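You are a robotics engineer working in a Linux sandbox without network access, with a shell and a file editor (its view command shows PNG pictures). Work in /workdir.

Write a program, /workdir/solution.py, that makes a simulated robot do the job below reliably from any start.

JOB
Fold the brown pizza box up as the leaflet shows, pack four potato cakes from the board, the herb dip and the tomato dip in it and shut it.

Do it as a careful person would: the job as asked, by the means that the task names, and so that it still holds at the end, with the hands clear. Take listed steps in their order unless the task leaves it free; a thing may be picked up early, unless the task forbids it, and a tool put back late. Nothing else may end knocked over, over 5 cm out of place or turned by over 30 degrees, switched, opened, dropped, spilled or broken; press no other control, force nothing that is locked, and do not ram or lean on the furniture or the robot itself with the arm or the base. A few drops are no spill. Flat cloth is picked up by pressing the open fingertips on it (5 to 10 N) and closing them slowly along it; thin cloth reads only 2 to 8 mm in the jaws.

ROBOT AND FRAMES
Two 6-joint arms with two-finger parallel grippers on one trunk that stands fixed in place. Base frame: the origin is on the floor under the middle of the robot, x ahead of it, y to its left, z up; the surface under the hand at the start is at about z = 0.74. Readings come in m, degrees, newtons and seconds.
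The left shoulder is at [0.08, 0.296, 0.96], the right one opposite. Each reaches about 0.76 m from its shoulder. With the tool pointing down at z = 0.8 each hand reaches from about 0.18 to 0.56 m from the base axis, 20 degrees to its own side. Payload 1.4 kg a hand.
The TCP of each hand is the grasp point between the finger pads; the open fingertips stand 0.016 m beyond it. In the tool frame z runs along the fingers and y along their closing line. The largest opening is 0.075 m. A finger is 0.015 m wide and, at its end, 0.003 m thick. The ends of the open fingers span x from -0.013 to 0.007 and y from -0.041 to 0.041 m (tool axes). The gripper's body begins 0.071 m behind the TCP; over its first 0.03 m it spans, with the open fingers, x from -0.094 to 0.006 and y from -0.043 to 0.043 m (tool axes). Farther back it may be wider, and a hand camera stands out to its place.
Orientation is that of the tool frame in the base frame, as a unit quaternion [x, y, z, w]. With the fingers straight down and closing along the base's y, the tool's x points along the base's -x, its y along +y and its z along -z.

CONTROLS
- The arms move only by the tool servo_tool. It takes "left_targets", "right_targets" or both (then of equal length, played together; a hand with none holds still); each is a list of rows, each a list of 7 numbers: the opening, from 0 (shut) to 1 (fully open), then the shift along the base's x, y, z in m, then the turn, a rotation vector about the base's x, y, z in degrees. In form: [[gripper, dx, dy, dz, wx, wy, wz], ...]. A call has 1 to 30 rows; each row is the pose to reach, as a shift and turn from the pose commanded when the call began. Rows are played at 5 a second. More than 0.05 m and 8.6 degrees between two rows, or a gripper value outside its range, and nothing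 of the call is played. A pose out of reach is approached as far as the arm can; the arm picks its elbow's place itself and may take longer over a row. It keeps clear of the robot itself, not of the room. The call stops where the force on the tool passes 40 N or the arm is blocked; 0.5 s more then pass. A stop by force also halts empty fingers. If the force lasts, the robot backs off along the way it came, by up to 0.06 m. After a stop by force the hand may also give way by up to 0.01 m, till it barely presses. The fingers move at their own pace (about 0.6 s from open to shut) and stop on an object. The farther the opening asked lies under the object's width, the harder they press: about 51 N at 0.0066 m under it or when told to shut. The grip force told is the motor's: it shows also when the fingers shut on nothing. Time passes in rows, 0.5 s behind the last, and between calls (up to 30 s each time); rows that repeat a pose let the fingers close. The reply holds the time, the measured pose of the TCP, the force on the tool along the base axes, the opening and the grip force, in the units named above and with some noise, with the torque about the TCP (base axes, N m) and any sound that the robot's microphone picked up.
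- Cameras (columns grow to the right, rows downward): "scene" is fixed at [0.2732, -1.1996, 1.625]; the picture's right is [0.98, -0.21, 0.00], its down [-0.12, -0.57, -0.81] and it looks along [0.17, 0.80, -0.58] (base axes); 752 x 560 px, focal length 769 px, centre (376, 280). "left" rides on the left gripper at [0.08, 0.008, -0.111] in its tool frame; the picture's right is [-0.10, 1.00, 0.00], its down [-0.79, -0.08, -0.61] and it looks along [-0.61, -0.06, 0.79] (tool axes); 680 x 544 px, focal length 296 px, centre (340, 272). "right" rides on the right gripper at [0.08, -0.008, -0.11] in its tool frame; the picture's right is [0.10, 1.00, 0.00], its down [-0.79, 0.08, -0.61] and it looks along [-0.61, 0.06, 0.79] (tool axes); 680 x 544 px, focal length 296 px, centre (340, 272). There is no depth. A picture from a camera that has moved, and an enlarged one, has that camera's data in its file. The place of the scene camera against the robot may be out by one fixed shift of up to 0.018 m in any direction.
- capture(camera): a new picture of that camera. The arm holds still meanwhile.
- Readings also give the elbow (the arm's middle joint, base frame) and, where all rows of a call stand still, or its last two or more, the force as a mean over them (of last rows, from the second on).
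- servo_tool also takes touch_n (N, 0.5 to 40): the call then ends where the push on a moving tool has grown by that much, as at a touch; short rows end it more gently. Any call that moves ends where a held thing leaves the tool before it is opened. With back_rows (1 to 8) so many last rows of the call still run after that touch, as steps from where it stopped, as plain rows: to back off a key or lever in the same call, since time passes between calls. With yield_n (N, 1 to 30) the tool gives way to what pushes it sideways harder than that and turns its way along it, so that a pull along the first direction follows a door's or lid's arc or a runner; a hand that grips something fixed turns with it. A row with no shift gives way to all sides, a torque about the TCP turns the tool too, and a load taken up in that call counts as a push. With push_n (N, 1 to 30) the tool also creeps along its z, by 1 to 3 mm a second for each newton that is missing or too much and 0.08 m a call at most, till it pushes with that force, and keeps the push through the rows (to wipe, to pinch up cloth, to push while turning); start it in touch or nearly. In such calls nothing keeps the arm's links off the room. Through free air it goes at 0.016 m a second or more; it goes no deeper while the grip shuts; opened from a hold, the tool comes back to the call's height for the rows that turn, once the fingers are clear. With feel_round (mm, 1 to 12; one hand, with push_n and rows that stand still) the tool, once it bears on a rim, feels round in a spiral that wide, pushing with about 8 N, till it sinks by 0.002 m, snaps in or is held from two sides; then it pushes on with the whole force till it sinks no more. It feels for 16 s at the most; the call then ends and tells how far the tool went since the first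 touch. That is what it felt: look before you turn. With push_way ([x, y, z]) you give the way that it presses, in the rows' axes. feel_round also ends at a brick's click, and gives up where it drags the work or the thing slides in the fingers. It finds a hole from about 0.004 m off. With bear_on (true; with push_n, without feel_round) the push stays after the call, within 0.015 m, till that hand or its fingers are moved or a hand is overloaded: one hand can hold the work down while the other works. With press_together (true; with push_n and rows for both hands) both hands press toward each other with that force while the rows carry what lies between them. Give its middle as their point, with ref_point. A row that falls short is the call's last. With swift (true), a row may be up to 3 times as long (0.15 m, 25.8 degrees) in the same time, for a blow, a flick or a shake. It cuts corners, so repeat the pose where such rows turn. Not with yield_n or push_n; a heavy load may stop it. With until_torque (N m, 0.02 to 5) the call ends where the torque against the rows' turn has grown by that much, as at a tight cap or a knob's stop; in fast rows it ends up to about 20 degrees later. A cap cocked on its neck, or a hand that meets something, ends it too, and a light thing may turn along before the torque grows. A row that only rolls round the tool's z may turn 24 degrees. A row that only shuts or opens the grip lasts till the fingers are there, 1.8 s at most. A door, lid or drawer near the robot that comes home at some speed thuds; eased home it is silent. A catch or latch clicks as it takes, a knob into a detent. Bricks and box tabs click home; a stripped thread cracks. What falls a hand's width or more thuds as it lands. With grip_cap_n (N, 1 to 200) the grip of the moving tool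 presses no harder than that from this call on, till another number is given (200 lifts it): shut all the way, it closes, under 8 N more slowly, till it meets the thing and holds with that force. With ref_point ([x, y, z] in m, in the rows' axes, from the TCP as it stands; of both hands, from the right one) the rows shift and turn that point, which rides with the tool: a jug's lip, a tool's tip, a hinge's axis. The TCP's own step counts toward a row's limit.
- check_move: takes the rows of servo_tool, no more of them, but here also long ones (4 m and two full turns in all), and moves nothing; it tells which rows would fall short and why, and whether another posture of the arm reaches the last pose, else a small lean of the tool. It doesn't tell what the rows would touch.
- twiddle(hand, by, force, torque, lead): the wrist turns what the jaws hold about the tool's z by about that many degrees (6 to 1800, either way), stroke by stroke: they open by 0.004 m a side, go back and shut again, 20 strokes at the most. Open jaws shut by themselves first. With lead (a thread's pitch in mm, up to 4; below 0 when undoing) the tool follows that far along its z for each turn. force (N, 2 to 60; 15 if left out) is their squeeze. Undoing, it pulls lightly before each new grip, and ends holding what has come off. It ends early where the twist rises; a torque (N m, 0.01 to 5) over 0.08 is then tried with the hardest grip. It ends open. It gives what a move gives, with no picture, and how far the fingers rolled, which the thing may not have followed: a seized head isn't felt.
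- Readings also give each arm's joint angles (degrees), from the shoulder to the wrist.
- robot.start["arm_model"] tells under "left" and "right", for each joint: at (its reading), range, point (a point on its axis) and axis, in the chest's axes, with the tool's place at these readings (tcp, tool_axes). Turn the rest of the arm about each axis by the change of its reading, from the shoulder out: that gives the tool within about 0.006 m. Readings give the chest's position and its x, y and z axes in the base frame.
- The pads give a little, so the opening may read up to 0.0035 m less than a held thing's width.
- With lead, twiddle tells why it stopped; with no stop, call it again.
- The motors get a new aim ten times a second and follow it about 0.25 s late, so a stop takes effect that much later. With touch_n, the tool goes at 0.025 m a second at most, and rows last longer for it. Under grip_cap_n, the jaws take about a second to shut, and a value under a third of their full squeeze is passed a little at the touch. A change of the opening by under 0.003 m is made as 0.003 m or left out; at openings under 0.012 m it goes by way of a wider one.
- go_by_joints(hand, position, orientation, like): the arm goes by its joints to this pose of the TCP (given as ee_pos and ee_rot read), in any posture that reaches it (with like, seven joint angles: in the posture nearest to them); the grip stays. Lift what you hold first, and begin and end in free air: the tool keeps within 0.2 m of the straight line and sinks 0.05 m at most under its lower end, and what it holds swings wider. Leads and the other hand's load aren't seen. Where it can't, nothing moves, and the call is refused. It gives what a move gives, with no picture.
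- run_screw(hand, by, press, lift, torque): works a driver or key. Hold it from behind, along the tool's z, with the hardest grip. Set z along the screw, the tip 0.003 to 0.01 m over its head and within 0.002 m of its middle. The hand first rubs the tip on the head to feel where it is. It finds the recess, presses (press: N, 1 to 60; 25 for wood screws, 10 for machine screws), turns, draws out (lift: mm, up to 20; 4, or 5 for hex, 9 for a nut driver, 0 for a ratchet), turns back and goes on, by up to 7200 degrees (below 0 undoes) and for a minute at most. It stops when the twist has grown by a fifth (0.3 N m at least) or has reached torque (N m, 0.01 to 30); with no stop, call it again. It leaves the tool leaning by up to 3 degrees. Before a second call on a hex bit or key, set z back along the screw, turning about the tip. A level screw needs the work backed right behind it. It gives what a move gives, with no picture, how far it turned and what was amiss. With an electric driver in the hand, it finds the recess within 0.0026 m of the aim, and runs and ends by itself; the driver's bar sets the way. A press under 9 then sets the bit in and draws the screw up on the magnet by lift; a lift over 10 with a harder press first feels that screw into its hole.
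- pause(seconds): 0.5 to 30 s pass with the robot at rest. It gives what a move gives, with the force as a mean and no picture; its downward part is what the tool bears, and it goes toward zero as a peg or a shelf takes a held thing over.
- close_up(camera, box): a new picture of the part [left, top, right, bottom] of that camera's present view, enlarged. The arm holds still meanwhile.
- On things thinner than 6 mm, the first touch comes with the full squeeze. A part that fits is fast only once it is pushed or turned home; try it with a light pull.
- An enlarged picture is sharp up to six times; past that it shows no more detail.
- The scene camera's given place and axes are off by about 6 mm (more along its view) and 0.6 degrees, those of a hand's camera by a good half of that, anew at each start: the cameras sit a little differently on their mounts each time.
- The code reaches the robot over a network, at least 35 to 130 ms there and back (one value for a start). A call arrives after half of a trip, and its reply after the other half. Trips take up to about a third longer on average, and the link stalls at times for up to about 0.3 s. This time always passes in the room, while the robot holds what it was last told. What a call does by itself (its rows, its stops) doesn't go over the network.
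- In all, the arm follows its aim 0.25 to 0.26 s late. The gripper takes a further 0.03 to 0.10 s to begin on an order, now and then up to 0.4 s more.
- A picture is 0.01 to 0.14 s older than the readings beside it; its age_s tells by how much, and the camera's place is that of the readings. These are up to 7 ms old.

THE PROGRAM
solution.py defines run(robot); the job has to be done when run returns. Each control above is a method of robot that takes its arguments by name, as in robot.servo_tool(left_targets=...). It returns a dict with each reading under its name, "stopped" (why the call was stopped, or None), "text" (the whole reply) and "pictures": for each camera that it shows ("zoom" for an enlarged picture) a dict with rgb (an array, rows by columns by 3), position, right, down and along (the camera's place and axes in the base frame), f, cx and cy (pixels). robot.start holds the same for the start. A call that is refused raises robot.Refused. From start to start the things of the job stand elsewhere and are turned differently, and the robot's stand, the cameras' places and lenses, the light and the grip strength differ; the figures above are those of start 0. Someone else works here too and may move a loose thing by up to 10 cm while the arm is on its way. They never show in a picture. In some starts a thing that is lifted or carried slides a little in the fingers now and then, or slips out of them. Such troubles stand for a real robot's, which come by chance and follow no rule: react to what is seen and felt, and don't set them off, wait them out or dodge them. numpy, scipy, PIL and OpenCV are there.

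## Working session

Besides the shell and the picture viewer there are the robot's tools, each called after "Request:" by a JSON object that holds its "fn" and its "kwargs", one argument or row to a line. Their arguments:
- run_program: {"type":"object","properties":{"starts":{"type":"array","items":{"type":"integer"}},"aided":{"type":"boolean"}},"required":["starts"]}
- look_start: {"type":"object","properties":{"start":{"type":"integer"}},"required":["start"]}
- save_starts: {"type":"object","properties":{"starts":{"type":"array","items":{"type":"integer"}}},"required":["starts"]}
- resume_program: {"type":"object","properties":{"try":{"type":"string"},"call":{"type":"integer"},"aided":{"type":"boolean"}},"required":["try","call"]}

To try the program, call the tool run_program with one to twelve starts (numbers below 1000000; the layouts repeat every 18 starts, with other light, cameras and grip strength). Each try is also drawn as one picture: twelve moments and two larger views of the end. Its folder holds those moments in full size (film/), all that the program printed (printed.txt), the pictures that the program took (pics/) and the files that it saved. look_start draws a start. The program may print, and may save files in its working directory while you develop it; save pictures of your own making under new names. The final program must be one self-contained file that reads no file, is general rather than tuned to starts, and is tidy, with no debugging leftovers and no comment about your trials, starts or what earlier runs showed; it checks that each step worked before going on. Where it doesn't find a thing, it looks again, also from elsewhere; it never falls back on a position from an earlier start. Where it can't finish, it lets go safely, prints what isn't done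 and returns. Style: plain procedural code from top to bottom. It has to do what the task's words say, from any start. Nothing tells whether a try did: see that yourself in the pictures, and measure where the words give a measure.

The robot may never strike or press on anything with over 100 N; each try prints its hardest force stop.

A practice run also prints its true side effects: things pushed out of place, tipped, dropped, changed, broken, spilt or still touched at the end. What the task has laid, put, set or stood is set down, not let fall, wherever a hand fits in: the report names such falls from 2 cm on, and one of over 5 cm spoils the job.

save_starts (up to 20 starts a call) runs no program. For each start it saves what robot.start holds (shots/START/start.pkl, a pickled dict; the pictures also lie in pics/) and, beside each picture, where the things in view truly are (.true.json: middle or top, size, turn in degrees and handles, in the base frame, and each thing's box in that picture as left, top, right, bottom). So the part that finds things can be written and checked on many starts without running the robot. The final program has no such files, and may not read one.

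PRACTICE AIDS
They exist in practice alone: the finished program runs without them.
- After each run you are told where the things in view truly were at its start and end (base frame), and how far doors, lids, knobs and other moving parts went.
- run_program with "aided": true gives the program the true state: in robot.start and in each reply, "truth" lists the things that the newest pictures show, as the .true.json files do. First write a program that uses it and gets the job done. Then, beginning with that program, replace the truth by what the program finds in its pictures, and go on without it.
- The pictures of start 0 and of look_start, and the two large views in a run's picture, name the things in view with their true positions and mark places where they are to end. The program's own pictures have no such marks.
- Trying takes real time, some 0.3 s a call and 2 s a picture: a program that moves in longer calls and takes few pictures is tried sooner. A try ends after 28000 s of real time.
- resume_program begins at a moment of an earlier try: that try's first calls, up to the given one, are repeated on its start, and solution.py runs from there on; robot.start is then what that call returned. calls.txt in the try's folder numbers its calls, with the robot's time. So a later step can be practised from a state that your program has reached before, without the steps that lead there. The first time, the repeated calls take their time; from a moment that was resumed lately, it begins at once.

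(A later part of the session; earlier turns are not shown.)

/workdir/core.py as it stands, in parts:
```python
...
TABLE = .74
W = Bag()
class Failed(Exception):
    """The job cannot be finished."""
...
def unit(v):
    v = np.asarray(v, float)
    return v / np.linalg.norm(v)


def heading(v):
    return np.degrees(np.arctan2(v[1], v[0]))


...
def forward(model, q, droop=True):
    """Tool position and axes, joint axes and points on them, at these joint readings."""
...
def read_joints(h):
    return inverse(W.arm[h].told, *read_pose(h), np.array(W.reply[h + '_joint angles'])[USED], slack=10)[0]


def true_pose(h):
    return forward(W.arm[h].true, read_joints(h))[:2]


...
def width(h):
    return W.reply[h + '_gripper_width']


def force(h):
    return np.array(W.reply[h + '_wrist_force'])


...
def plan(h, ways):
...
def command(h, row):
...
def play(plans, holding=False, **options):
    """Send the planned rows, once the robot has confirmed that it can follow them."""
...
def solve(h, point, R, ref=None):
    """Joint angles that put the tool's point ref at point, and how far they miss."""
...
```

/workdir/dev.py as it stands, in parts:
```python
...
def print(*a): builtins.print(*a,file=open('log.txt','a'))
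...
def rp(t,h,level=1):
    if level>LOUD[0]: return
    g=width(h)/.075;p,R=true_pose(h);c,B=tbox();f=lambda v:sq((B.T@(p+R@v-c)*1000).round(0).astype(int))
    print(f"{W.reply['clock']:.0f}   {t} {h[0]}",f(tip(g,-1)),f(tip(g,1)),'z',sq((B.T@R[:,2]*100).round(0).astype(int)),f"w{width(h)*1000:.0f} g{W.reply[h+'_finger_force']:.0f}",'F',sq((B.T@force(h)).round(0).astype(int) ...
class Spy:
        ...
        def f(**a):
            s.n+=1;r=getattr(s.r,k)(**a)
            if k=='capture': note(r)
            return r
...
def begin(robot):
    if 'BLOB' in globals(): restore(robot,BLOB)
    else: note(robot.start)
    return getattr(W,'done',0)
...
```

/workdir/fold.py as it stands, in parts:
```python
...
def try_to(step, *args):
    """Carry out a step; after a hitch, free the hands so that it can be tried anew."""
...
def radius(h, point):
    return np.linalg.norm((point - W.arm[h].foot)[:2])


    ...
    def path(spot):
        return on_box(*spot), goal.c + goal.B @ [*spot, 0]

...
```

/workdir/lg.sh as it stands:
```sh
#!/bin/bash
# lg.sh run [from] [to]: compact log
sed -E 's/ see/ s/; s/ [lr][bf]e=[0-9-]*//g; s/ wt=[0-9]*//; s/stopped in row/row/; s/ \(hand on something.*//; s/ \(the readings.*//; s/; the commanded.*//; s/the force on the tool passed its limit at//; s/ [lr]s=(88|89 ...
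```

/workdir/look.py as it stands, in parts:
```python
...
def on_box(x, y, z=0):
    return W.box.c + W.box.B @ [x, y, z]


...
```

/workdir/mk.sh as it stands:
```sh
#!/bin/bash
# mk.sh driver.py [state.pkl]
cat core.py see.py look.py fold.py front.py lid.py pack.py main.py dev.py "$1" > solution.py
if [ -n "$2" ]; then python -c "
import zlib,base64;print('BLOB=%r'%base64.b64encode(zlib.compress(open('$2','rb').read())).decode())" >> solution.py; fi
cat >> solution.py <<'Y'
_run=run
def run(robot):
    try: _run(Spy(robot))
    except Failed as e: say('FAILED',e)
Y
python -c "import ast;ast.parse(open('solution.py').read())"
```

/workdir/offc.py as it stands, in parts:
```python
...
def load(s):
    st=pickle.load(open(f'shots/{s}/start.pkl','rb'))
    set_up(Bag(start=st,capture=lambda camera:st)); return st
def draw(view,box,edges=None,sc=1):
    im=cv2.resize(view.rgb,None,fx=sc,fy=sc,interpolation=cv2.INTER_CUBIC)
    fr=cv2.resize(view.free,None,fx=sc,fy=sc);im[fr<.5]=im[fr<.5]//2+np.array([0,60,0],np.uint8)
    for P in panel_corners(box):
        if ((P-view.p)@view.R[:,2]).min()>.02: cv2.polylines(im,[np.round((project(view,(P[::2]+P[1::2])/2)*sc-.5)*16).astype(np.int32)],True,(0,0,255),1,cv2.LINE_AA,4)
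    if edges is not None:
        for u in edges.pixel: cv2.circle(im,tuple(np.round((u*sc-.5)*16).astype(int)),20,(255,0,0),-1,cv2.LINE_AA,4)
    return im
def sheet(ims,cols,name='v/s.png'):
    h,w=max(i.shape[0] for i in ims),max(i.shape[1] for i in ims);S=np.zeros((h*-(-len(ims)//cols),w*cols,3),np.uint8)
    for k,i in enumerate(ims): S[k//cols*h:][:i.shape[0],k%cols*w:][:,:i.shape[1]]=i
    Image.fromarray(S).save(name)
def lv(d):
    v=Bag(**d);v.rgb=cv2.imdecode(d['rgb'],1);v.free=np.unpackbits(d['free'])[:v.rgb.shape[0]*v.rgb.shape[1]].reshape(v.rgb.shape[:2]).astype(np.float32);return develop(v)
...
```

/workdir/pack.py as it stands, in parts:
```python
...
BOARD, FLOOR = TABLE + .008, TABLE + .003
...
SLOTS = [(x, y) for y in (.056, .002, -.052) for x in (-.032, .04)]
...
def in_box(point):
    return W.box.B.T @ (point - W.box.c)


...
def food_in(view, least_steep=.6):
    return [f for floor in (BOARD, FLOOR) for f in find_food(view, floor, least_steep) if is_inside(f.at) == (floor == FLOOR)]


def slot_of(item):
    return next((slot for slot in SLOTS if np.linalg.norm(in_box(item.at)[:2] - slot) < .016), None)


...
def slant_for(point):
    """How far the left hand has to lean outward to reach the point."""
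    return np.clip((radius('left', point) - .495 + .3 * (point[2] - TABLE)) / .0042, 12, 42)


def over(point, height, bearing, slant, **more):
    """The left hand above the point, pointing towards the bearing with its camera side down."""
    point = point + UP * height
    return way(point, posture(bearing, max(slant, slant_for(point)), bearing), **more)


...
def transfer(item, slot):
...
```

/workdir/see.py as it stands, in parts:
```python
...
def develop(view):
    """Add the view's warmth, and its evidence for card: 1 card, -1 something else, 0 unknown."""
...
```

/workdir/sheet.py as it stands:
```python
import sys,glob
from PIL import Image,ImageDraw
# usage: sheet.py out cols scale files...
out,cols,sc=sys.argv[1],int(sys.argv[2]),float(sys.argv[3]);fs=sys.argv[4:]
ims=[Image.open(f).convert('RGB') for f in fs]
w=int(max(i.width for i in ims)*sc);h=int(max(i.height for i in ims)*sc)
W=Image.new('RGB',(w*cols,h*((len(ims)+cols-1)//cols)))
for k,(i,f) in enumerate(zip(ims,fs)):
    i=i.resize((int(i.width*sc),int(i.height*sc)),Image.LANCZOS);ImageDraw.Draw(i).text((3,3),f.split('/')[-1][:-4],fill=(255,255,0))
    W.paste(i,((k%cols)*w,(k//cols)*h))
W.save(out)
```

```bash
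cd /workdir; W=150 ./lg.sh 093
```

```text
590   pinched r -95,38,14 -97,38,14 z 0,0,-100 w2 g37 F -7,0,0 b -3,-1 rs=83
596   over r -82,39,6 -83,39,8 z -84,-1,-55 w2 g32 F 1,0,10 b 4,-1 ls=145 rs=83
603   held r -82,38,5 -83,38,7 z -84,-1,-55 w2 g31 F 1,0,9 b 4,-1 ls=146 rs=83
615 s419 @407,-292,181 d0,-1,0.5 259/296 fs=89 | ls=87 rs=83
MARK folding the sides up 419 615
645 s437 @422,-303,189 d0,-1,0.6 184/193 ffe=88 | ls=87 rs=83
669 s453 @404,-287,181 d-1,-1,0.3 231/262 | ls=87 rs=84
693 s469 @418,-272,172 d0,0,-0.3 276/282 fbe=81 | ls=87 rs=84
715 s485 @445,-287,181 d0,-1,-0.2 269/283 | ls=87 rs=84
742 s501 @448,-283,180 d0,0,0.0 210/220 nfe=92 | ls=87 rs=84
771 s519 @449,-276,184 d0,0,-0.2 314/321 nbe=84 | ls=87 rs=84
MARK folding the ears in 519 771
790 s533 @409,-283,182 d0,0,0.5 190/207 | ls=87 rs=84
838 s577 @409,-284,182 d0,-1,0.6 179/194 fw=35 iw=38 | fw=38 ls=86 rs=84
857 s591 @410,-201,181 d0,0,-0.0 172/192 | fw=37 ls=86 rs=84
902 EXTRA ['heard: click, click']
917 s651 @409,-199,181 d0,4,0.7 261/289 fw=92 |
MARK folding the front wall 651 917
939 s665 @450,-166,180 d-1,-1,0.3 301/324 |
960 s681 @449,-165,181 d-1,1,0.4 288/296 nw=5 | rlw=7
987 s697 @450,-165,181 d-1,1,0.4 289/299 nw=23 | rlw=23
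1010 s713 @451,-163,181 d-1,1,0.3 308/313 nw=31 | rlw=31
1037 s729 @454,-165,182 d0,-2,-0.4 327/348 nw=63 | rlw=62
1061 s745 @415,-158,181 d-1,-1,0.4 304/335 | rlw=62
1068   pressed r 117,252,8 42,251,3 z 6,0,-100 w74 g0 F 2,0,19 b -1,-1 rlw=62
1070   half r 101,252,23 40,251,4 z 30,0,-95 w64 g0 F 7,-1,17 b -1,-1 rlw=87
1078   eased r 105,250,28 51,250,4 z 40,1,-92 w59 g0 F -2,2,6 b -1,-1 rlw=92
1087 s767 @414,-157,181 d-1,-1,0.0 313/377 nw=93 | rlw=92
1113 s783 @414,-158,181 d-2,-1,0.7 320/374 fw=5 | llw=6 rlw=91
1140 s799 @414,-157,177 d-1,0,-0.1 283/319 fw=5 | llw=5 rlw=91
1166 s815 @408,-155,176 d-2,-1,0.5 299/342 fw=20 | llw=23 rlw=91
1188 s829 @405,-158,181 d0,-1,0.4 362/398 | llw=23 rlw=91
1212 s845 @401,-155,179 d-1,-1,-0.2 311/346 fw=28 | llw=37 rlw=91
1240 s861 @399,-157,179 d-1,-1,0.2 333/369 fw=69 | llw=68 rlw=91
1249   pressed r -43,250,4 -118,250,7 z -5,0,-100 w74 g0 F -1,-1,23 b -1,-1 llw=68 rlw=91
1251   half r -41,248,3 -100,248,23 z -32,0,-95 w62 g0 F -4,0,16 b -1,-1 llw=84 rlw=91
1260   eased r -49,249,4 -104,248,28 z -40,-1,-92 w60 g0 F 4,-1,9 b 1,-1 llw=90 rlw=91
1270 s883 @397,-158,179 d-1,0,-0.2 327/358 fw=91 | llw=90 rlw=91
1291 s897 @412,-159,181 d-1,-2,-0.3 258/283 | llw=90 rlw=91
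1315 s913 @413,-153,180 d0,-2,0.4 258/286 f=15 | llw=90 lf=14 rlw=91
1341 s929 @414,-145,180 d-1,-2,0.4 255/284 f=31 | llw=90 lf=32 rlw=91
1366 s945 @411,-139,181 d-1,0,0.5 259/287 f=69 | llw=90 lf=69 rlw=91
MARK wings 945 1366
1390 s961 @387,-110,181 d-3,0,0.5 383/452 | rlw=91
1449 s995 @387,-108,181 d-3,0,0.2 274/332 l=-1 bw=32 | lf=69
MARK folding the lid 997 1453
1458 s1003 @388,-107,181 d-2,1,0.3 266/323 bw=32 l=-1 | 
stock 8 c-186,-226:71 c-166,-143:65 c-269,-202:53 c-248,-119:48 h-78,-165:79 t-100,-249:81
  food 1033 tomato dip box -100,-248 err -4,1 worth 0.78
  food 1036 tomato dip box -100,-248 err -3,0 worth 0.64
1504   grip l -88,-228,12 -105,-270,13 z -35,13,-93 w45 g8 F 1,-1,3 b -2,1 
1509 s1041 @388,-183,179 d-2,-76,-2.5 36/125 | 
1512   short l -7,53,17 -49,39,17 z -12,35,-93 w45 g7 F 7,-9,0 b -2,1 
1513   down l -10,64,14 -53,50,14 z -12,37,-92 w45 g8 F -1,0,0 b -2,1 
  food 1048 tomato dip box -32,56 err -5,0 NONE
HITCH transfer the tomato dip is not in its place
1523 s1054 @388,-107,181 d-2,1,0.3 252/323 bw=31 l=0 | 
stock 8 c-186,-226:72 c-167,-143:63 c-269,-202:55 c-249,-119:49 h-78,-164:78 t-35,57:69
  food 1084 herb dip box -78,-165 err -3,1 worth 0.84
  food 1087 herb dip box -78,-164 err -3,1 worth 0.76
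1572   grip l -63,-146,14 -87,-184,14 z -19,11,-97 w45 g6 F 0,-2,3 b -2,1 
1576 s1092 @392,-209,182 d2,-102,0.4 40/145 | 
1578   short l 69,52,16 26,38,16 z -6,20,-98 w45 g5 F 5,-8,1 b -2,1 
1580   down l 62,67,22 19,53,22 z -8,24,-97 w45 g5 F 0,0,1 b -2,1 
  food 1099 herb dip box 40,56 err -1,0 NONE
HITCH transfer the herb dip is not in its place
1590 s1105 @386,-104,181 d-1,0,0.6 232/284 bw=30 l=0 | 
stock 8 c-185,-225:71 c-268,-203:54 c-166,-143:53 c-249,-120:48 h39,60:83 t-34,58:69
  food 1135 cake box -187,-225 err -1,1 worth 0.84
  food 1138 cake box -189,-224 err 1,0 worth 0.79
1636   grip l -180,-204,11 -195,-246,11 z -21,7,-98 w44 g2 F -5,1,0 b -1,0 
1640 s1143 @373,-168,175 d0,-2,0.1 181/194 | 
1644   short l -158,-288,21 -168,-330,21 z -19,4,-98 w44 g3 F 10,-2,0 b 8,62 
1646   down l -171,-285,21 -181,-327,22 z -22,5,-98 w44 g2 F -2,0,0 b 8,62 
HITCH transfer the box has been moved
1656 s1155 @372,-167,175 d-1,-1,0.1 287/307 l=-1 bw=30 | 
1684 s1173 @388,-112,180 d-2,1,0.1 372/459 | 
stock 8 c-184,-235:73 c-163,-152:56 c-265,-213:55 c-246,-129:48 h35,58:81 t-37,56:69
  food 1205 cake box -187,-234 err 0,0 worth 0.84
  food 1208 cake box -189,-234 err 2,0 worth 0.76
1736   grip l -188,-213,20 -202,-252,21 z -24,8,-97 w42 g4 F -5,1,3 b -2,1 
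1740 s1213 @383,-165,174 d-1,-2,0.6 148/180 | 
1744   short l -144,-290,21 -153,-331,21 z -22,4,-97 w42 g4 F 11,-1,-1 b -3,51 
1746   down l -153,-289,17 -161,-330,17 z -22,4,-97 w42 g4 F -4,1,1 b -3,51 
HITCH transfer the box has been moved
1756 s1225 @382,-163,174 d-2,-1,0.6 313/348 bw=29 l=-1 | 
1785 s1243 @388,-114,180 d-2,1,-0.1 369/460 | 
stock 8 c-183,-239:70 c-163,-154:55 c-264,-215:52 c-245,-132:46 h35,57:78 t-38,54:68
  food 1275 cake box -186,-239 err -1,0 worth 0.84
  food 1278 cake box -187,-238 err 0,0 worth 0.78
1836   grip l -177,-219,21 -191,-259,21 z -21,7,-97 w42 g4 F 4,-2,1 b -2,1 
1840 s1283 @390,-116,180 d0,-1,-0.0 97/98 | 
1842   short l -5,-4,17 -45,-17,17 z -6,21,-98 w42 g4 F 5,-7,0 b -2,1 
1844   down l -9,7,11 -49,-6,11 z -7,22,-97 w42 g4 F -1,1,0 b -2,1 
  food 1290 cake box -32,2 err 4,-1 NONE
HITCH transfer the cake is not in its place
1854 s1296 @388,-114,180 d-2,1,0.0 252/325 bw=29 l=-1 | 
stock 8 c-265,-215:53 c-163,-154:51 c-246,-132:47 c-24,-4:41 h35,56:78 t-38,58:68
  food 1326 cake box -164,-152 err -2,1 worth 0.83
  food 1329 cake box -164,-152 err -86,22 NONE
HITCH transfer the cake is not where it was
1905 s1339 @388,-115,180 d-2,0,-0.1 264/321 bw=29 l=-2 | 
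stock 8 c-86,-209:77 c-263,-217:50 c-245,-134:45 c-23,-6:38 h34,56:80 t-38,58:68
  food 1369 cake box -83,-208 err -3,1 worth 0.87
  food 1372 cake box -84,-207 err -2,0 worth 0.80
1949   grip l -71,-188,13 -90,-227,14 z -19,9,-98 w43 g3 F 0,-1,3 b -2,0 
1953 s1377 @390,-115,180 d-1,0,0.1 55/58 | 
1956   short l 67,1,17 25,-12,17 z -6,20,-98 w43 g3 F 1,0,3 b -2,0 
1957   down l 65,10,13 24,-4,12 z -6,20,-98 w43 g3 F 6,-8,1 b -2,0 
  food 1384 cake box 40,3 err -2,-2 worth 0.87
  food 1387 cake box -266,-217 err -2,2 worth 0.65
  food 1390 cake box -273,-215 err 5,0 worth 0.49
1973   grip l -266,-196,19 -280,-237,19 z -53,18,-83 w43 g3 F 8,-2,2 b -2,0 
1977 s1395 @389,-116,180 d-1,-1,-0.2 148/151 | 
1979   short l -6,-52,17 -47,-66,17 z -12,38,-92 w43 g3 F -1,1,2 b -2,0 
1981   down l -11,-44,16 -52,-57,16 z -13,38,-92 w43 g3 F 4,-7,2 b -2,0 
  food 1402 cake box -32,-51 err -3,-5 worth 0.69
  food 1405 cake box -249,-133 err -1,2 worth 0.62
  food 1408 cake box -255,-130 err 5,-1 worth 0.44
1995   grip l -247,-111,21 -266,-150,21 z -56,27,-79 w43 g3 F 9,-4,2 b -2,0 
2000 s1413 @388,-116,180 d-2,-2,-0.2 140/159 | 
2003   short l 65,-52,16 27,-64,16 z -13,43,-89 w40 g5 F 1,0,3 b -2,0 
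2004   down l 60,-42,15 22,-55,15 z -14,44,-89 w40 g5 F 4,-5,2 b -2,0 
  food 1420 cake box 40,-50 err -2,-8 worth 0.59
2014 s1426 @390,-115,180 d0,0,-0.0 245/300 l=-0 bw=28 | 
stock 2 c42,-56:89 c42,3:72 c-30,-56:55 c-24,-5:37 h36,56:79 t-37,58:68
MARK packing 1435 2026
2034   pinch l 2,-94,34 2,-103,34 z -13,0,-99 w9 g36 F 2,-3,3 b 0,2
2043   sweep r 4,242,93 4,242,93 z -24,-83,-51 w0 g46 F -4,6,-1 b 0,2 lf=69 rlw=90
2046   sweep r 2,160,103 2,160,103 z -25,-84,-48 w0 g46 F -2,4,0 b -1,1 bw=62 rlw=90
2048   sweep r -4,86,107 -4,86,107 z -30,-75,-59 w0 g46 F -4,8,1 b -3,-9 bw=90 llw=90 l=20
2052   fork l 9,-79,40 9,-103,9 z -9,80,-60 w40 g5 F 0,-4,4 b -11,-15 TILT2 bw=90 l=22
2054   sweep r 14,16,100 14,16,100 z -40,-47,-79 w0 g46 F 1,2,-2 b -12,-13 TILT2 l=66 lf=69 rlw=90
2058   steep l 6,-83,43 4,-115,31 z -11,37,-92 w35 g0 F 5,-6,2 b -14,-3 l=65 lf=102 rlw=90
2060   sweep r 18,3,65 18,3,65 z -38,-41,-83 w0 g46 F 1,7,18 b -13,-5 l=89 lf=102 rlw=90
2065   sweep r 21,4,54 21,4,54 z -37,-40,-84 w0 g46 F 6,10,23 b -10,-16 bw=90 l=91 lf=89 rlw=90
2071   sweep r 22,216,149 22,216,149 z -38,-56,-74 w0 g46 F 3,-4,0 b -11,-18 bw=89 l=93 lf=87
2078 s1472 @398,-97,183 d-2,0,0.4 443/501 bw=90 l=91 | bw=89 lf=87
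MARK shutting the box 1472 2078
The box is folded, packed and shut.
```

View /workdir/runs/093_start11/film.png

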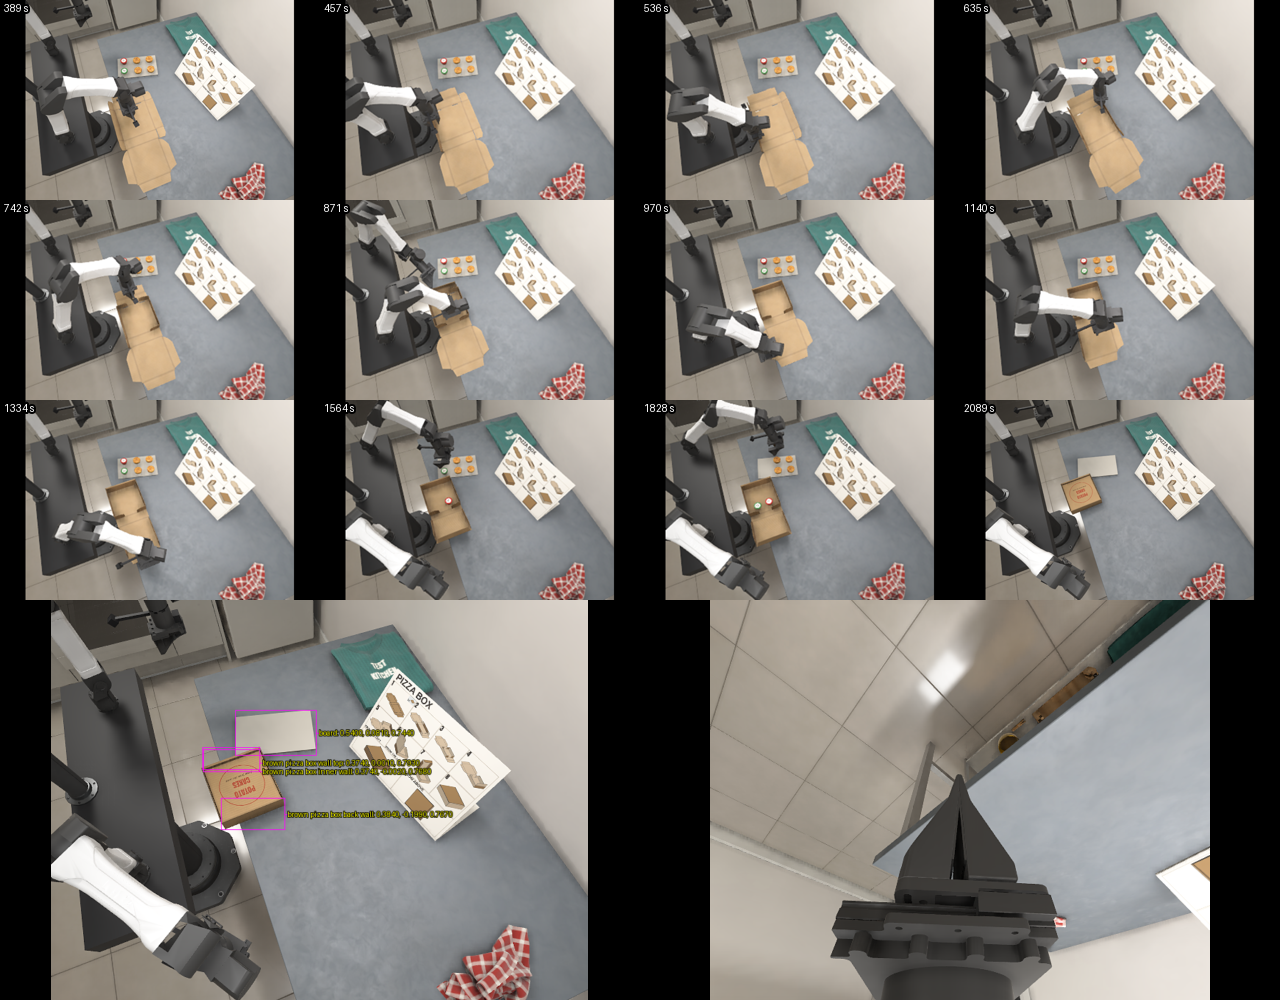

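```bash
cd /workdir; ls runs/093_start11/ | grep -E "st1[0-9]{3}|food1[01]" | tr '\n' ' '; cd runs/093_start11; python ../../sheet.py /workdir/v/a.png 3 0.62 food1048.jpg food1099.jpg food1290.jpg food1138.jpg see1143.jpg see1041.jpg
```

```text
food1033.jpg food1036.jpg food1048.jpg food1084.jpg food1087.jpg food1099.jpg food1135.jpg food1138.jpg st1003.pkl st1030.pkl st1041.pkl st1054.pkl st1081.pkl st1092.pkl st1105.pkl st1132.pkl st1143.pkl st1155.pkl st1173.pkl st1202.pkl st1213.pkl st1225.pkl st1243.pkl st1272.pkl st1283.pkl st1296.pkl st1323.pkl st1339.pkl st1366.pkl st1377.pkl st1395.pkl st1413.pkl st1426.pkl st1435.pkl st1472.pkl 
```

View /workdir/v/a.png

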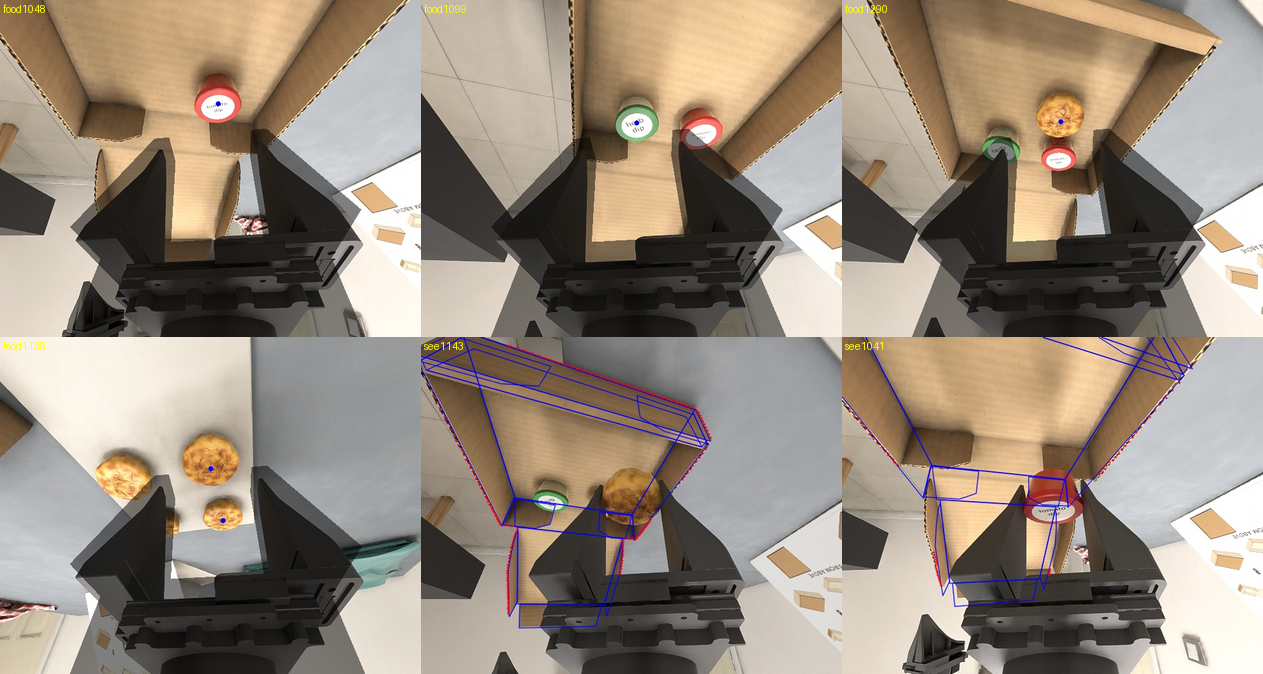

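```bash
cd /workdir; cat offc.py; cat > t20.py <<'E'
exec(open('offc.py').read());load(0)
import pickle
for n in (1048,1099,1290,1384,1402,1420):
    d,W.box,W.gain=pickle.load(open(f'runs/093_start11/fv{n}.pkl','rb'))
    v=Bag(**d);v.rgb=cv2.imdecode(v.rgb,1);v.free=np.unpackbits(v.free)[:544*680].reshape(544,680).astype(np.float32);develop(v)
    builtins.print(n,in_box(v.p).round(3),[(f.kind,(in_box(f.at)[:2]*1000).round(),round(f.worth,2),round(unit(v.p-f.at)[2],2)) for f in food_in(v,.3)])
E
python t20.py
```

```text
import pickle,json,time,numpy as np
from PIL import Image
[exec(open(f+'.py').read(),globals()) for f in('core','see','look','fold','front','lid','pack','main')]
np.set_printoptions(precision=3,suppress=True,linewidth=200)
def load(s):
    st=pickle.load(open(f'shots/{s}/start.pkl','rb'))
    set_up(Bag(start=st,capture=lambda camera:st)); return st
def draw(view,box,edges=None,sc=1):
    im=cv2.resize(view.rgb,None,fx=sc,fy=sc,interpolation=cv2.INTER_CUBIC)
    fr=cv2.resize(view.free,None,fx=sc,fy=sc);im[fr<.5]=im[fr<.5]//2+np.array([0,60,0],np.uint8)
    for P in panel_corners(box):
        if ((P-view.p)@view.R[:,2]).min()>.02: cv2.polylines(im,[np.round((project(view,(P[::2]+P[1::2])/2)*sc-.5)*16).astype(np.int32)],True,(0,0,255),1,cv2.LINE_AA,4)
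    if edges is not None:
        for u in edges.pixel: cv2.circle(im,tuple(np.round((u*sc-.5)*16).astype(int)),20,(255,0,0),-1,cv2.LINE_AA,4)
    return im
def sheet(ims,cols,name='v/s.png'):
    h,w=max(i.shape[0] for i in ims),max(i.shape[1] for i in ims);S=np.zeros((h*-(-len(ims)//cols),w*cols,3),np.uint8)
    for k,i in enumerate(ims): S[k//cols*h:][:i.shape[0],k%cols*w:][:,:i.shape[1]]=i
    Image.fromarray(S).save(name)
def lv(d):
    v=Bag(**d);v.rgb=cv2.imdecode(d['rgb'],1);v.free=np.unpackbits(d['free'])[:v.rgb.shape[0]*v.rgb.shape[1]].reshape(v.rgb.shape[:2]).astype(np.float32);return develop(v)
def loadvw(f):
    vs,box,W.gain,c,B,truth=pickle.load(open(f,'rb'));return [lv(d) for d in vs],box,c,B,truth
import glob,os,re as _re
def replay(run,n):
    """state and original views of the observation that ended at call n"""
    caps=[int(l.split()[0]) for l in open(f'runs/{run}/calls.txt') if 'capture' in l]
    pics=sorted(glob.glob(f'runs/{run}/pics/*.png'),key=lambda f:int(os.path.basename(f).split('_')[0]));pics=pics[len(pics)-len(caps):]
    d,g,tr,nv,_=pickle.load(open(f'runs/{run}/st{n}.pkl','rb'));vars(W).update(d);k=caps.index(n);vs=[]
    vw=pickle.load(open(f'runs/{run}/vw{n}.pkl','rb'))
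    for f in pics[k+1-len(vw[0]):k+1]:
        j=json.load(open(f[:-3]+'json'));j['rgb']=np.array(Image.open(f).convert('RGB'));cam=f.split('_')[-1][:-4]
        W.robot=Bag(capture=lambda camera:{'pictures':{camera:j}});vs.append(develop(take_view(cam)))
    TN=lambda n:{'flap':'lid flap'}.get(n,n.replace('near','right').replace('far','left').replace('wing','lid wing'))
    T=new_box(*vw[3][:2],heading(vw[4][:,0])%360,{m:tr.get(TN(m),{}).get('now',0) for m in NAMES[1:]})
    return vs,T
def show(tag,f,T,names=()):
    b=getattr(f,'box',f);print(tag,((b.c-T.c)[:2]*1000).round(),round(b.yaw-T.yaw,1),*[f'{n}={b.angle[n]:.0f}({T.angle[n]:.0f})' for n in names],*([f'{len(f.hits)}/{len(f.tried)}'] if b is not f else []))Traceback (most recent call last):
  File "/workdir/t20.py", line 6, in <module>
    builtins.print(n,in_box(v.p).round(3),[(f.kind,(in_box(f.at)[:2]*1000).round(),round(f.worth,2),round(unit(v.p-f.at)[2],2)) for f in food_in(v,.3)])
    ^^^^^^^^
NameError: name 'builtins' is not defined. Did you forget to import 'builtins'?
```

```bash
cd /workdir; sed -i 's/builtins.print/print/' t20.py; python t20.py
```

```text
1048 [ 0.003 -0.07   0.163] [('tomato dip', array([-43.,  70.]), np.float64(0.7), np.float64(0.74))]
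1099 [ 0.072 -0.062  0.183] [('herb dip', array([34., 71.]), np.float64(0.78), np.float64(0.79))]
1290 [ 0.    -0.114  0.189] [('cake', array([-44.,  30.]), np.float64(0.61), np.float64(0.78))]
1384 [ 0.065 -0.099  0.207] [('cake', array([40.,  3.]), np.float64(0.87), np.float64(0.89)), ('herb dip', array([34., 56.]), np.float64(0.77), np.float64(0.79))]
1402 [-0.001 -0.17   0.185] [('cake', array([-76.,  98.]), np.float64(0.34), np.float64(0.54)), ('cake', array([41.,  3.]), np.float64(0.62), np.float64(0.71)), ('cake', array([-26.,   3.]), np.float64(0.62), np.float64(0.72)), ('cake', array([-32., -51.]), np.float64(0.69), np.float64(0.83)), ('tomato dip', array([-38.,  57.]), np.float64(0.61), np.float64(0.62))]
1420 [ 0.071 -0.174  0.178] [('cake', array([ 40., -50.]), np.float64(0.59), np.float64(0.81)), ('cake', array([41.,  4.]), np.float64(0.45), np.float64(0.7)), ('cake', array([-26.,   1.]), np.float64(0.36), np.float64(0.66)), ('tomato dip', array([-38.,  57.]), np.float64(0.44), np.float64(0.57)), ('herb dip', array([35., 56.]), np.float64(0.59), np.float64(0.6))]
```

```bash
cd /workdir; cat > t20.py <<'E'
exec(open('offc.py').read());load(0)
ims=[]
for n in (1048,1290,1384):
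    d,W.box,W.gain=pickle.load(open(f'runs/093_start11/fv{n}.pkl','rb'))
    v=lv(d);ims.append(cv2.resize(draw(v,W.box),None,fx=.65,fy=.65,interpolation=cv2.INTER_AREA))
sheet(ims,3,'v/a.png')
E
python t20.py; sed -n '1,3p' runs/093_start11/calls.txt; grep -nE "^(10(3[6-9]|4[0-9])|128[3-9]|129[01]) " runs/093_start11/calls.txt | cut -d: -f2 | tr '\n' ';'; ls runs/093_start11/pics | tail -3
```

```text
1 0.1 s check_move
2 2.1 s servo_tool
3 2.1 s check_move
1036 1498.3 s capture;1037 1498.6 s check_move;1038 1504.5 s servo_tool;1039 1504.6 s check_move;1040 1509.1 s servo_tool;1041 1509.1 s capture;1042 1509.3 s check_move;1043 1511.5 s servo_tool;1044 1511.6 s check_move;1045 1513.2 s servo_tool;1046 1513.2 s check_move;1047 1516.2 s servo_tool;1048 1516.3 s capture;1049 1516.6 s check_move;1283 1839.9 s capture;1284 1840.1 s check_move;1285 1842.3 s servo_tool;1286 1842.3 s check_move;1287 1843.9 s servo_tool;1288 1844.0 s check_move;1289 1847.2 s servo_tool;1290 1847.2 s capture;1291 1847.6 s check_move;988_right.png
991_right.json
991_right.png
```

View /workdir/v/a.png

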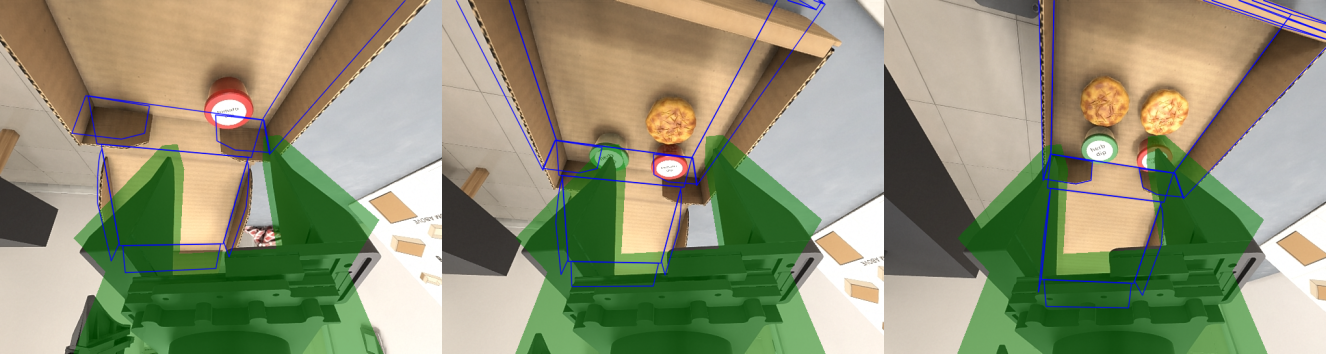

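```bash
cd /workdir; python - <<'E'
import json,glob,os
caps=[l.split() for l in open('runs/093_start11/calls.txt') if 'capture' in l]
pics=sorted(glob.glob('runs/093_start11/pics/*.json'),key=lambda f:int(os.path.basename(f).split('_')[0]));pics=pics[len(pics)-len(caps):]
for c,f in zip(caps,pics):
    if int(c[0]) in (1036,1041,1048,1099,1143,1213,1283,1290,1384,1402):
        j=json.load(open(f));print(c,os.path.basename(f),j['position'],j['along'],j.get('age_s'),[k for k in j][8:])
E
```

```text
(no output)
```

```bash
cd /workdir; ls runs/093_start11/pics | wc -l; grep -c capture runs/093_start11/calls.txt; ls runs/093_start11/pics | sort -n | sed -n '1,4p;$p'; python - <<'E'
import json,glob,os
pics=sorted(glob.glob('runs/093_start11/pics/*.json'),key=lambda f:int(os.path.basename(f).split('_')[0]))
print([int(os.path.basename(f).split('_')[0]) for f in pics][-60:])
print(open(pics[-1]).read())
E
```

```text
366
247
447_right.json
447_right.png
463_right.json
463_right.png
1542_left.png
[1289, 1292, 1307, 1310, 1315, 1318, 1321, 1324, 1327, 1330, 1333, 1336, 1339, 1343, 1346, 1351, 1358, 1361, 1364, 1367, 1370, 1373, 1376, 1379, 1382, 1385, 1388, 1391, 1394, 1397, 1404, 1407, 1410, 1413, 1416, 1419, 1422, 1426, 1429, 1432, 1435, 1438, 1441, 1446, 1453, 1456, 1459, 1464, 1471, 1474, 1477, 1482, 1489, 1492, 1495, 1498, 1501, 1504, 1539, 1542]
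{"position": [0.3941, 0.1693, 0.996], "right": [0.9906, -0.1226, -0.0607], "down": [-0.0631, -0.8036, 0.592], "along": [-0.1213, -0.5825, -0.8037], "f": 296.1, "cx": 340.0, "cy": 272.0, "age_s": 0.017}
```

```bash
cd /workdir; python - <<'E'
import json,glob,os
caps=[l.split() for l in open('runs/093_start11/calls.txt') if 'capture' in l]
pics=sorted(glob.glob('runs/093_start11/pics/*.json'),key=lambda f:int(os.path.basename(f).split('_')[0]))
print(caps[-1],len(caps),len(pics))
for c,f in zip(caps[-len(pics):],pics):
    j=json.load(open(f))
    if 1030<int(c[0])<1060 or int(c[0]) in (1099,1143,1213,1283,1290,1384,1402) or j.get('age_s')>.13:
        print(c[:2],os.path.basename(f),j['position'],j['along'],j.get('age_s'))
E
```

```text
['1472', '2078.5', 's', 'capture'] 247 183
['1033', '1496.3'] 1097_left.json [0.3619, 0.1976, 0.9351] [0.7475, -0.3656, -0.5547] 0.021
['1036', '1498.3'] 1100_left.json [0.3604, 0.1982, 0.8755] [0.745, -0.367, -0.5571] 0.014
['1041', '1509.1'] 1105_left.json [0.3833, -0.0324, 0.902] [0.2044, -0.8745, -0.4399] 0.024
['1048', '1516.3'] 1112_left.json [0.3784, -0.0273, 0.9052] [0.2048, -0.8701, -0.4483] 0.028
['1051', '1518.8'] 1115_left.json [0.3639, 0.0503, 0.9666] [0.0697, -0.7744, -0.6288] 0.025
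['1054', '1523.2'] 1118_left.json [0.2583, -0.0514, 0.9546] [0.774, -0.2986, -0.5582] 0.028
['1057', '1528.0'] 1121_left.json [0.359, 0.0291, 0.958] [0.0931, -0.8313, -0.548] 0.032
['1099', '1583.5'] 1164_left.json [0.311, -0.0365, 0.9284] [0.1606, -0.7731, -0.6136] 0.018
['1143', '1640.1'] 1208_left.json [0.3849, 0.01, 0.9253] [0.1481, -0.7787, -0.6098] 0.012
['1213', '1739.7'] 1280_left.json [0.3857, 0.0046, 0.9206] [0.1443, -0.7947, -0.5896] 0.025
['1283', '1839.9'] 1351_left.json [0.3858, 0.005, 0.92] [0.1416, -0.7998, -0.5833] 0.024
['1290', '1847.2'] 1358_left.json [0.3826, 0.0097, 0.9325] [0.1425, -0.7979, -0.5856] 0.015
['1384', '1960.7'] 1453_left.json [0.3194, -0.0065, 0.9536] [0.1263, -0.7176, -0.6848] 0.044
['1402', '1984.2'] 1471_left.json [0.3832, 0.064, 0.928] [0.172, -0.8338, -0.5246] 0.026
```

```bash
cd /workdir; cat > e9.py <<'E'
HIDE+=['ear','wall','side','wing','flap']
LOUD[0]=1
_move=move
def move(h,*ways,**o):
    if o.get('holding') and len(ways)==3 and ways[0].step==.025 and ways[1].step==.025:
        rows=plan(h,ways)
        for k in range(0,len(rows),3): play({h:rows[k:k+3]},**o);rp(f'part{k}',h)
    else:
        _move(h,*ways,**o)
        if ways[-1].g==1:
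            rp('risen',h);print(W.reply['text'][:200].replace('\n',';'));W.reply=W.robot.pause(seconds=.5);rp('later',h)
def run(robot):
    begin(robot)
    item=min([f for f in W.food if slot_of(f) is None],key=lambda f:radius('left',f.at))
    try_to(transfer,item,SLOTS[2])
E
./mk.sh e9.py runs/093_start11/st1132.pkl
```

```text
(no output)
```

Request:
{"fn": "resume_program", "kwargs": {
  "try": "093_start11",
  "call": 1132,
  "aided": true
}}

```text
start 11: the program ran to its end; ended at 1642 s after 16 calls; force stops 0; side effects: potato cake was let fall 4 cm into its place; picture: runs/094_start11/film.png
truly, at the start (base frame, m): brown pizza box middle [0.523, -0.252, 0.741], turned 150.0 degrees; potato cake middle [0.617, 0.015, 0.758], turned -104.0 degrees; brown pizza box inside top [0.522, -0.254, 0.743], turned 150.0 degrees; potato cake middle [0.551, 0.121, 0.758], turned 106.0 degrees; potato cake middle [0.636, 0.099, 0.758], turned -34.0 degrees; potato cake middle [0.533, 0.037, 0.758], turned 36.0 degrees; herb dip middle [0.444, 0.058, 0.761], turned 76.0 degrees; tomato dip middle [0.465, 0.142, 0.761], turned 76.0 degrees; brown pizza box right side middle [0.418, -0.191, 0.741], turned to 0.0 degrees (shut 90.0, open 0.0); brown pizza box right front ear middle [0.482, -0.081, 0.741], turned to -0.0 degrees (shut 90.0, open 0.0); brown pizza box right back ear middle [0.354, -0.301, 0.741], turned to 0.0 degrees (shut 90.0, open 0.0); brown pizza box right lid wing middle [0.299, -0.414, 0.741], turned to 0.0 degrees (shut 90.0, open 0.0); board middle [0.54, 0.079, 0.744], turned 76.0 degrees; brown pizza box front wall middle [0.587, -0.142, 0.741], turned to -0.0 degrees (shut 90.0, open 0.0); brown pizza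 box back wall middle [0.459, -0.362, 0.741], turned to -0.0 degrees (shut 90.0, open 0.0)
truly, at the end (base frame, m): brown pizza box middle [0.366, -0.105, 0.741], turned -180.0 degrees; potato cake middle [0.488, 0.076, 0.758], turned 94.0 degrees; brown pizza box inside top [0.366, -0.107, 0.743], turned -180.0 degrees; potato cake middle [0.617, 0.015, 0.758], turned -104.0 degrees; potato cake middle [0.636, 0.099, 0.758], turned -34.0 degrees; potato cake middle [0.533, 0.037, 0.758], turned 36.0 degrees; herb dip middle [0.329, -0.164, 0.756], turned 37.0 degrees; tomato dip middle [0.402, -0.161, 0.756], turned 27.0 degrees; board middle [0.54, 0.079, 0.744], turned 76.0 degrees; brown pizza box wall top middle [0.365, -0.007, 0.793], turned to 83.6 degrees (shut 90.0, open 0.0); brown pizza box front wall middle [0.365, -0.004, 0.767], turned to 89.5 degrees (shut 90.0, open 0.0); brown pizza box inner wall middle [0.365, -0.011, 0.768], turned to 95.6 degrees (shut 90.0, open 0.0); brown pizza box left side middle [0.463, -0.105, 0.767], turned to 88.9 degrees (shut 90.0, open 0.0); brown pizza box lid flap middle [0.368, -0.414, 0.885], turned to 69.1 degrees (shut 90.0, open 0.0); brown pizza box right lid wing middle [0.275, -0.328, 0.835], turned to 90.5 degrees (shut 90.0, open 0.0); brown pizza box lid middle [0.367, -0.334, 0.816], turned to -1.1 degrees (shut 90.0, open 0.0)
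truly, parts that move: brown pizza box right side turns from 90 (shut) to 0 (open) degrees: 0 at the start, 0 to 91.8 on the way, 90.1 at the end; brown pizza box right front ear turns from 90 (shut) to 0 (open) degrees: -0 at the start, -2.4 to 165.5 on the way, 89.6 at the end; brown pizza box right back ear turns from 90 (shut) to 0 (open) degrees: 0 at the start, -2.7 to 164 on the way, 88.8 at the end; brown pizza box right lid wing turns from 90 (shut) to 0 (open) degrees: 0 at the start, 0 to 122.3 on the way, 90.5 at the end; brown pizza box front wall turns from 90 (shut) to 0 (open) degrees: -0 at the start, -0 to 90.8 on the way, 89.5 at the end; brown pizza box back wall turns from 90 (shut) to 0 (open) degrees: -0 at the start, -0.6 to 90.5 on the way, 31.1 at the end; brown pizza box left side turns from 90 (shut) to 0 (open) degrees: 67.8 at the start, 67.8 to 145.9 on the way, 88.9 at the end; brown pizza box left back ear turns from 90 (shut) to 0 (open) degrees: -0.2 at the start, -23.3 to 155.3 on the way, 84.9 at the end
```

```bash
cd /workdir; W=220 ./lg.sh 094
```

```text
  food 1135 cake box -188,-225 err 0,1 worth 0.84
  food 1138 cake box -189,-225 err 1,2 worth 0.77
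1636   grip l -180,-207,11 -194,-249,11 z -20,7,-98 w44 g4 F -4,1,1 b -1,0 
1637   part0 l -182,-207,89 -197,-248,89 z -30,10,-95 w44 g2 F -3,2,-1 b -1,0 
HITCH transfer row 3 (left hand): the arm was blocked
```

```bash
cd /workdir; cut -c1-260 runs/094*/log.txt | tail -3; tail -12 runs/094*/calls.txt | tr '\n' ';'; cat > t21.py <<'E'
exec(open('offc.py').read());load(11)
d,g,tr,nv,_=pickle.load(open('runs/093_start11/st1132.pkl','rb'));vars(W).update(d)
item=min([f for f in W.food if slot_of(f) is None],key=lambda f:radius('left',f.at))
target, foot = on_box(*SLOTS[2], FLOOR - TABLE), W.arm['left'].foot
place_bearing = heading(W.box.B[:, 1]) + 18
pick_bearing = heading(item.at - foot)
pick_slant = max(slant_for(item.at), slant_for(target));place_slant = max(slant_for(target), pick_slant - 8)
print(item.at,target,pick_bearing,place_bearing,pick_slant,place_slant)
a=W.arm['left'];w=over(item.at,.007,pick_bearing,pick_slant);a.q,m=solve('left',w.at,w.R);a.p,a.R=forward(a.true,a.q)[:2]
for r in plan('left',[over(item.at, .08, pick_bearing, pick_slant), over(target, .08, place_bearing, place_slant)]):
    print(r.q.round(1),r.p,round(r.miss,4),command('left',r)[0])
print(a.told.limits)
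E
python t21.py
```

```text
1637   part0 l -182,-207,89 -197,-248,89 z -30,10,-95 w44 g2 F -3,2,-1 b -1,0 
1639 EXTRA ['stopped in row 3 (left hand): the arm was blocked; the commanded pose is now the measured one']
HITCH transfer stopped in row 3 (left hand): the arm was blocked; the commanded pose is now the measured one
1137 1630.2 s servo_tool;1138 1630.3 s capture;1139 1630.6 s check_move;1140 1636.0 s servo_tool;1141 1636.1 s check_move;1142 1637.3 s servo_tool;1143 1637.3 s check_move;1144 1639.0 s servo_tool;1145 1639.1 s check_move;1146 1640.5 s servo_tool;1147 1640.5 s check_move;1148 1641.6 s servo_tool;[0.568 0.123 0.748] [ 0.418 -0.106  0.743] -19.177368628599233 -71.27363360365561 12.0 12.0
[19.3 70.8 35.4 63.9 89.3 -1.4] [0.565 0.124 0.795] 0.0 [0.554 0.128 0.8  ]
[19.3 66.5 38.4 63.6 89.3 -1.4] [0.564 0.125 0.819] 0.0 [0.554 0.128 0.824]
[19.3 63.  39.9 64.1 89.3 -1.4] [0.564 0.125 0.843] 0.0 [0.547 0.13  0.847]
[21.8 60.4 45.  61.6 88.7 -3.5] [0.55  0.104 0.843] 0.0 [0.537 0.102 0.847]
[24.4 58.6 48.6 59.8 88.  -5.5] [0.537 0.084 0.842] 0.0 [0.523 0.083 0.846]
[27.1 57.4 51.  58.6 87.4 -7.6] [0.524 0.063 0.842] 0.0 [0.51  0.063 0.846]
[29.7 56.6 52.4 57.9 86.7 -9.5] [0.51  0.043 0.842] 0.0 [0.497 0.043 0.845]
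[ 32.4  56.3  53.1  57.6  86.1 -11.5] [0.497 0.022 0.841] 0.0 [0.483 0.023 0.845]
[ 35.1  56.5  52.9  57.7  85.5 -13.5] [0.483 0.002 0.841] 0.0 [0.47  0.003 0.837]
[ 37.7  57.   52.   58.2  84.9 -15.4] [ 0.47  -0.019  0.84 ] 0.0 [ 0.454 -0.015  0.832]
[ 40.4  58.   50.2  59.1  84.3 -17.4] [ 0.457 -0.039  0.84 ] 0.0 [ 0.441 -0.035  0.832]
[ 43.   59.5  47.3  60.6  83.6 -19.5] [ 0.444 -0.06   0.839] 0.0 [ 0.428 -0.055  0.831]
[ 45.6  61.7  43.3  62.6  83.  -21.6] [ 0.43  -0.081  0.839] 0.0 [ 0.415 -0.075  0.831]
[ 48.1  64.8  37.3  65.7  82.4 -23.7] [ 0.417 -0.101  0.838] 0.0 [ 0.402 -0.095  0.83 ]
[[-148.  173.]
 [ -88.  118.]
 [   2.  175.]
 [ -88.   88.]
 [   2.  178.]
 [-118.  118.]]
```

```bash
cd /workdir; cat > e9.py <<'E'
HIDE+=['ear','wall','side','wing','flap']
LOUD[0]=1
_move=move
def st(t):
    a=W.arm['left'];print(f"{W.reply['clock']:.1f}",t,(read_joints('left')-a.q).round(1),((true_pose('left')[0]-a.p)*1000).round(),force('left'),round(width('left'),4))
def move(h,*ways,**o):
    if o.get('holding') and len(ways)==3 and ways[0].step==.025 and ways[1].step==.025:
        rows=plan(h,ways)
        for k in range(3): W.reply=W.robot.pause(seconds=.5);st('pause')
        for k in range(0,8):
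            play({h:rows[k:k+1]},**o);st(f'row{k}')
            W.reply=W.robot.pause(seconds=.5);st('pause')
        print(W.reply['text']);W.robot.capture(camera='scene')
        raise Failed('x')
    else:
        _move(h,*ways,**o);st('move')
def run(robot):
    begin(robot)
    item=min([f for f in W.food if slot_of(f) is None],key=lambda f:radius('left',f.at))
    transfer(item,SLOTS[2])
E
./mk.sh e9.py runs/093_start11/st1132.pkl
```

```text
(no output)
```

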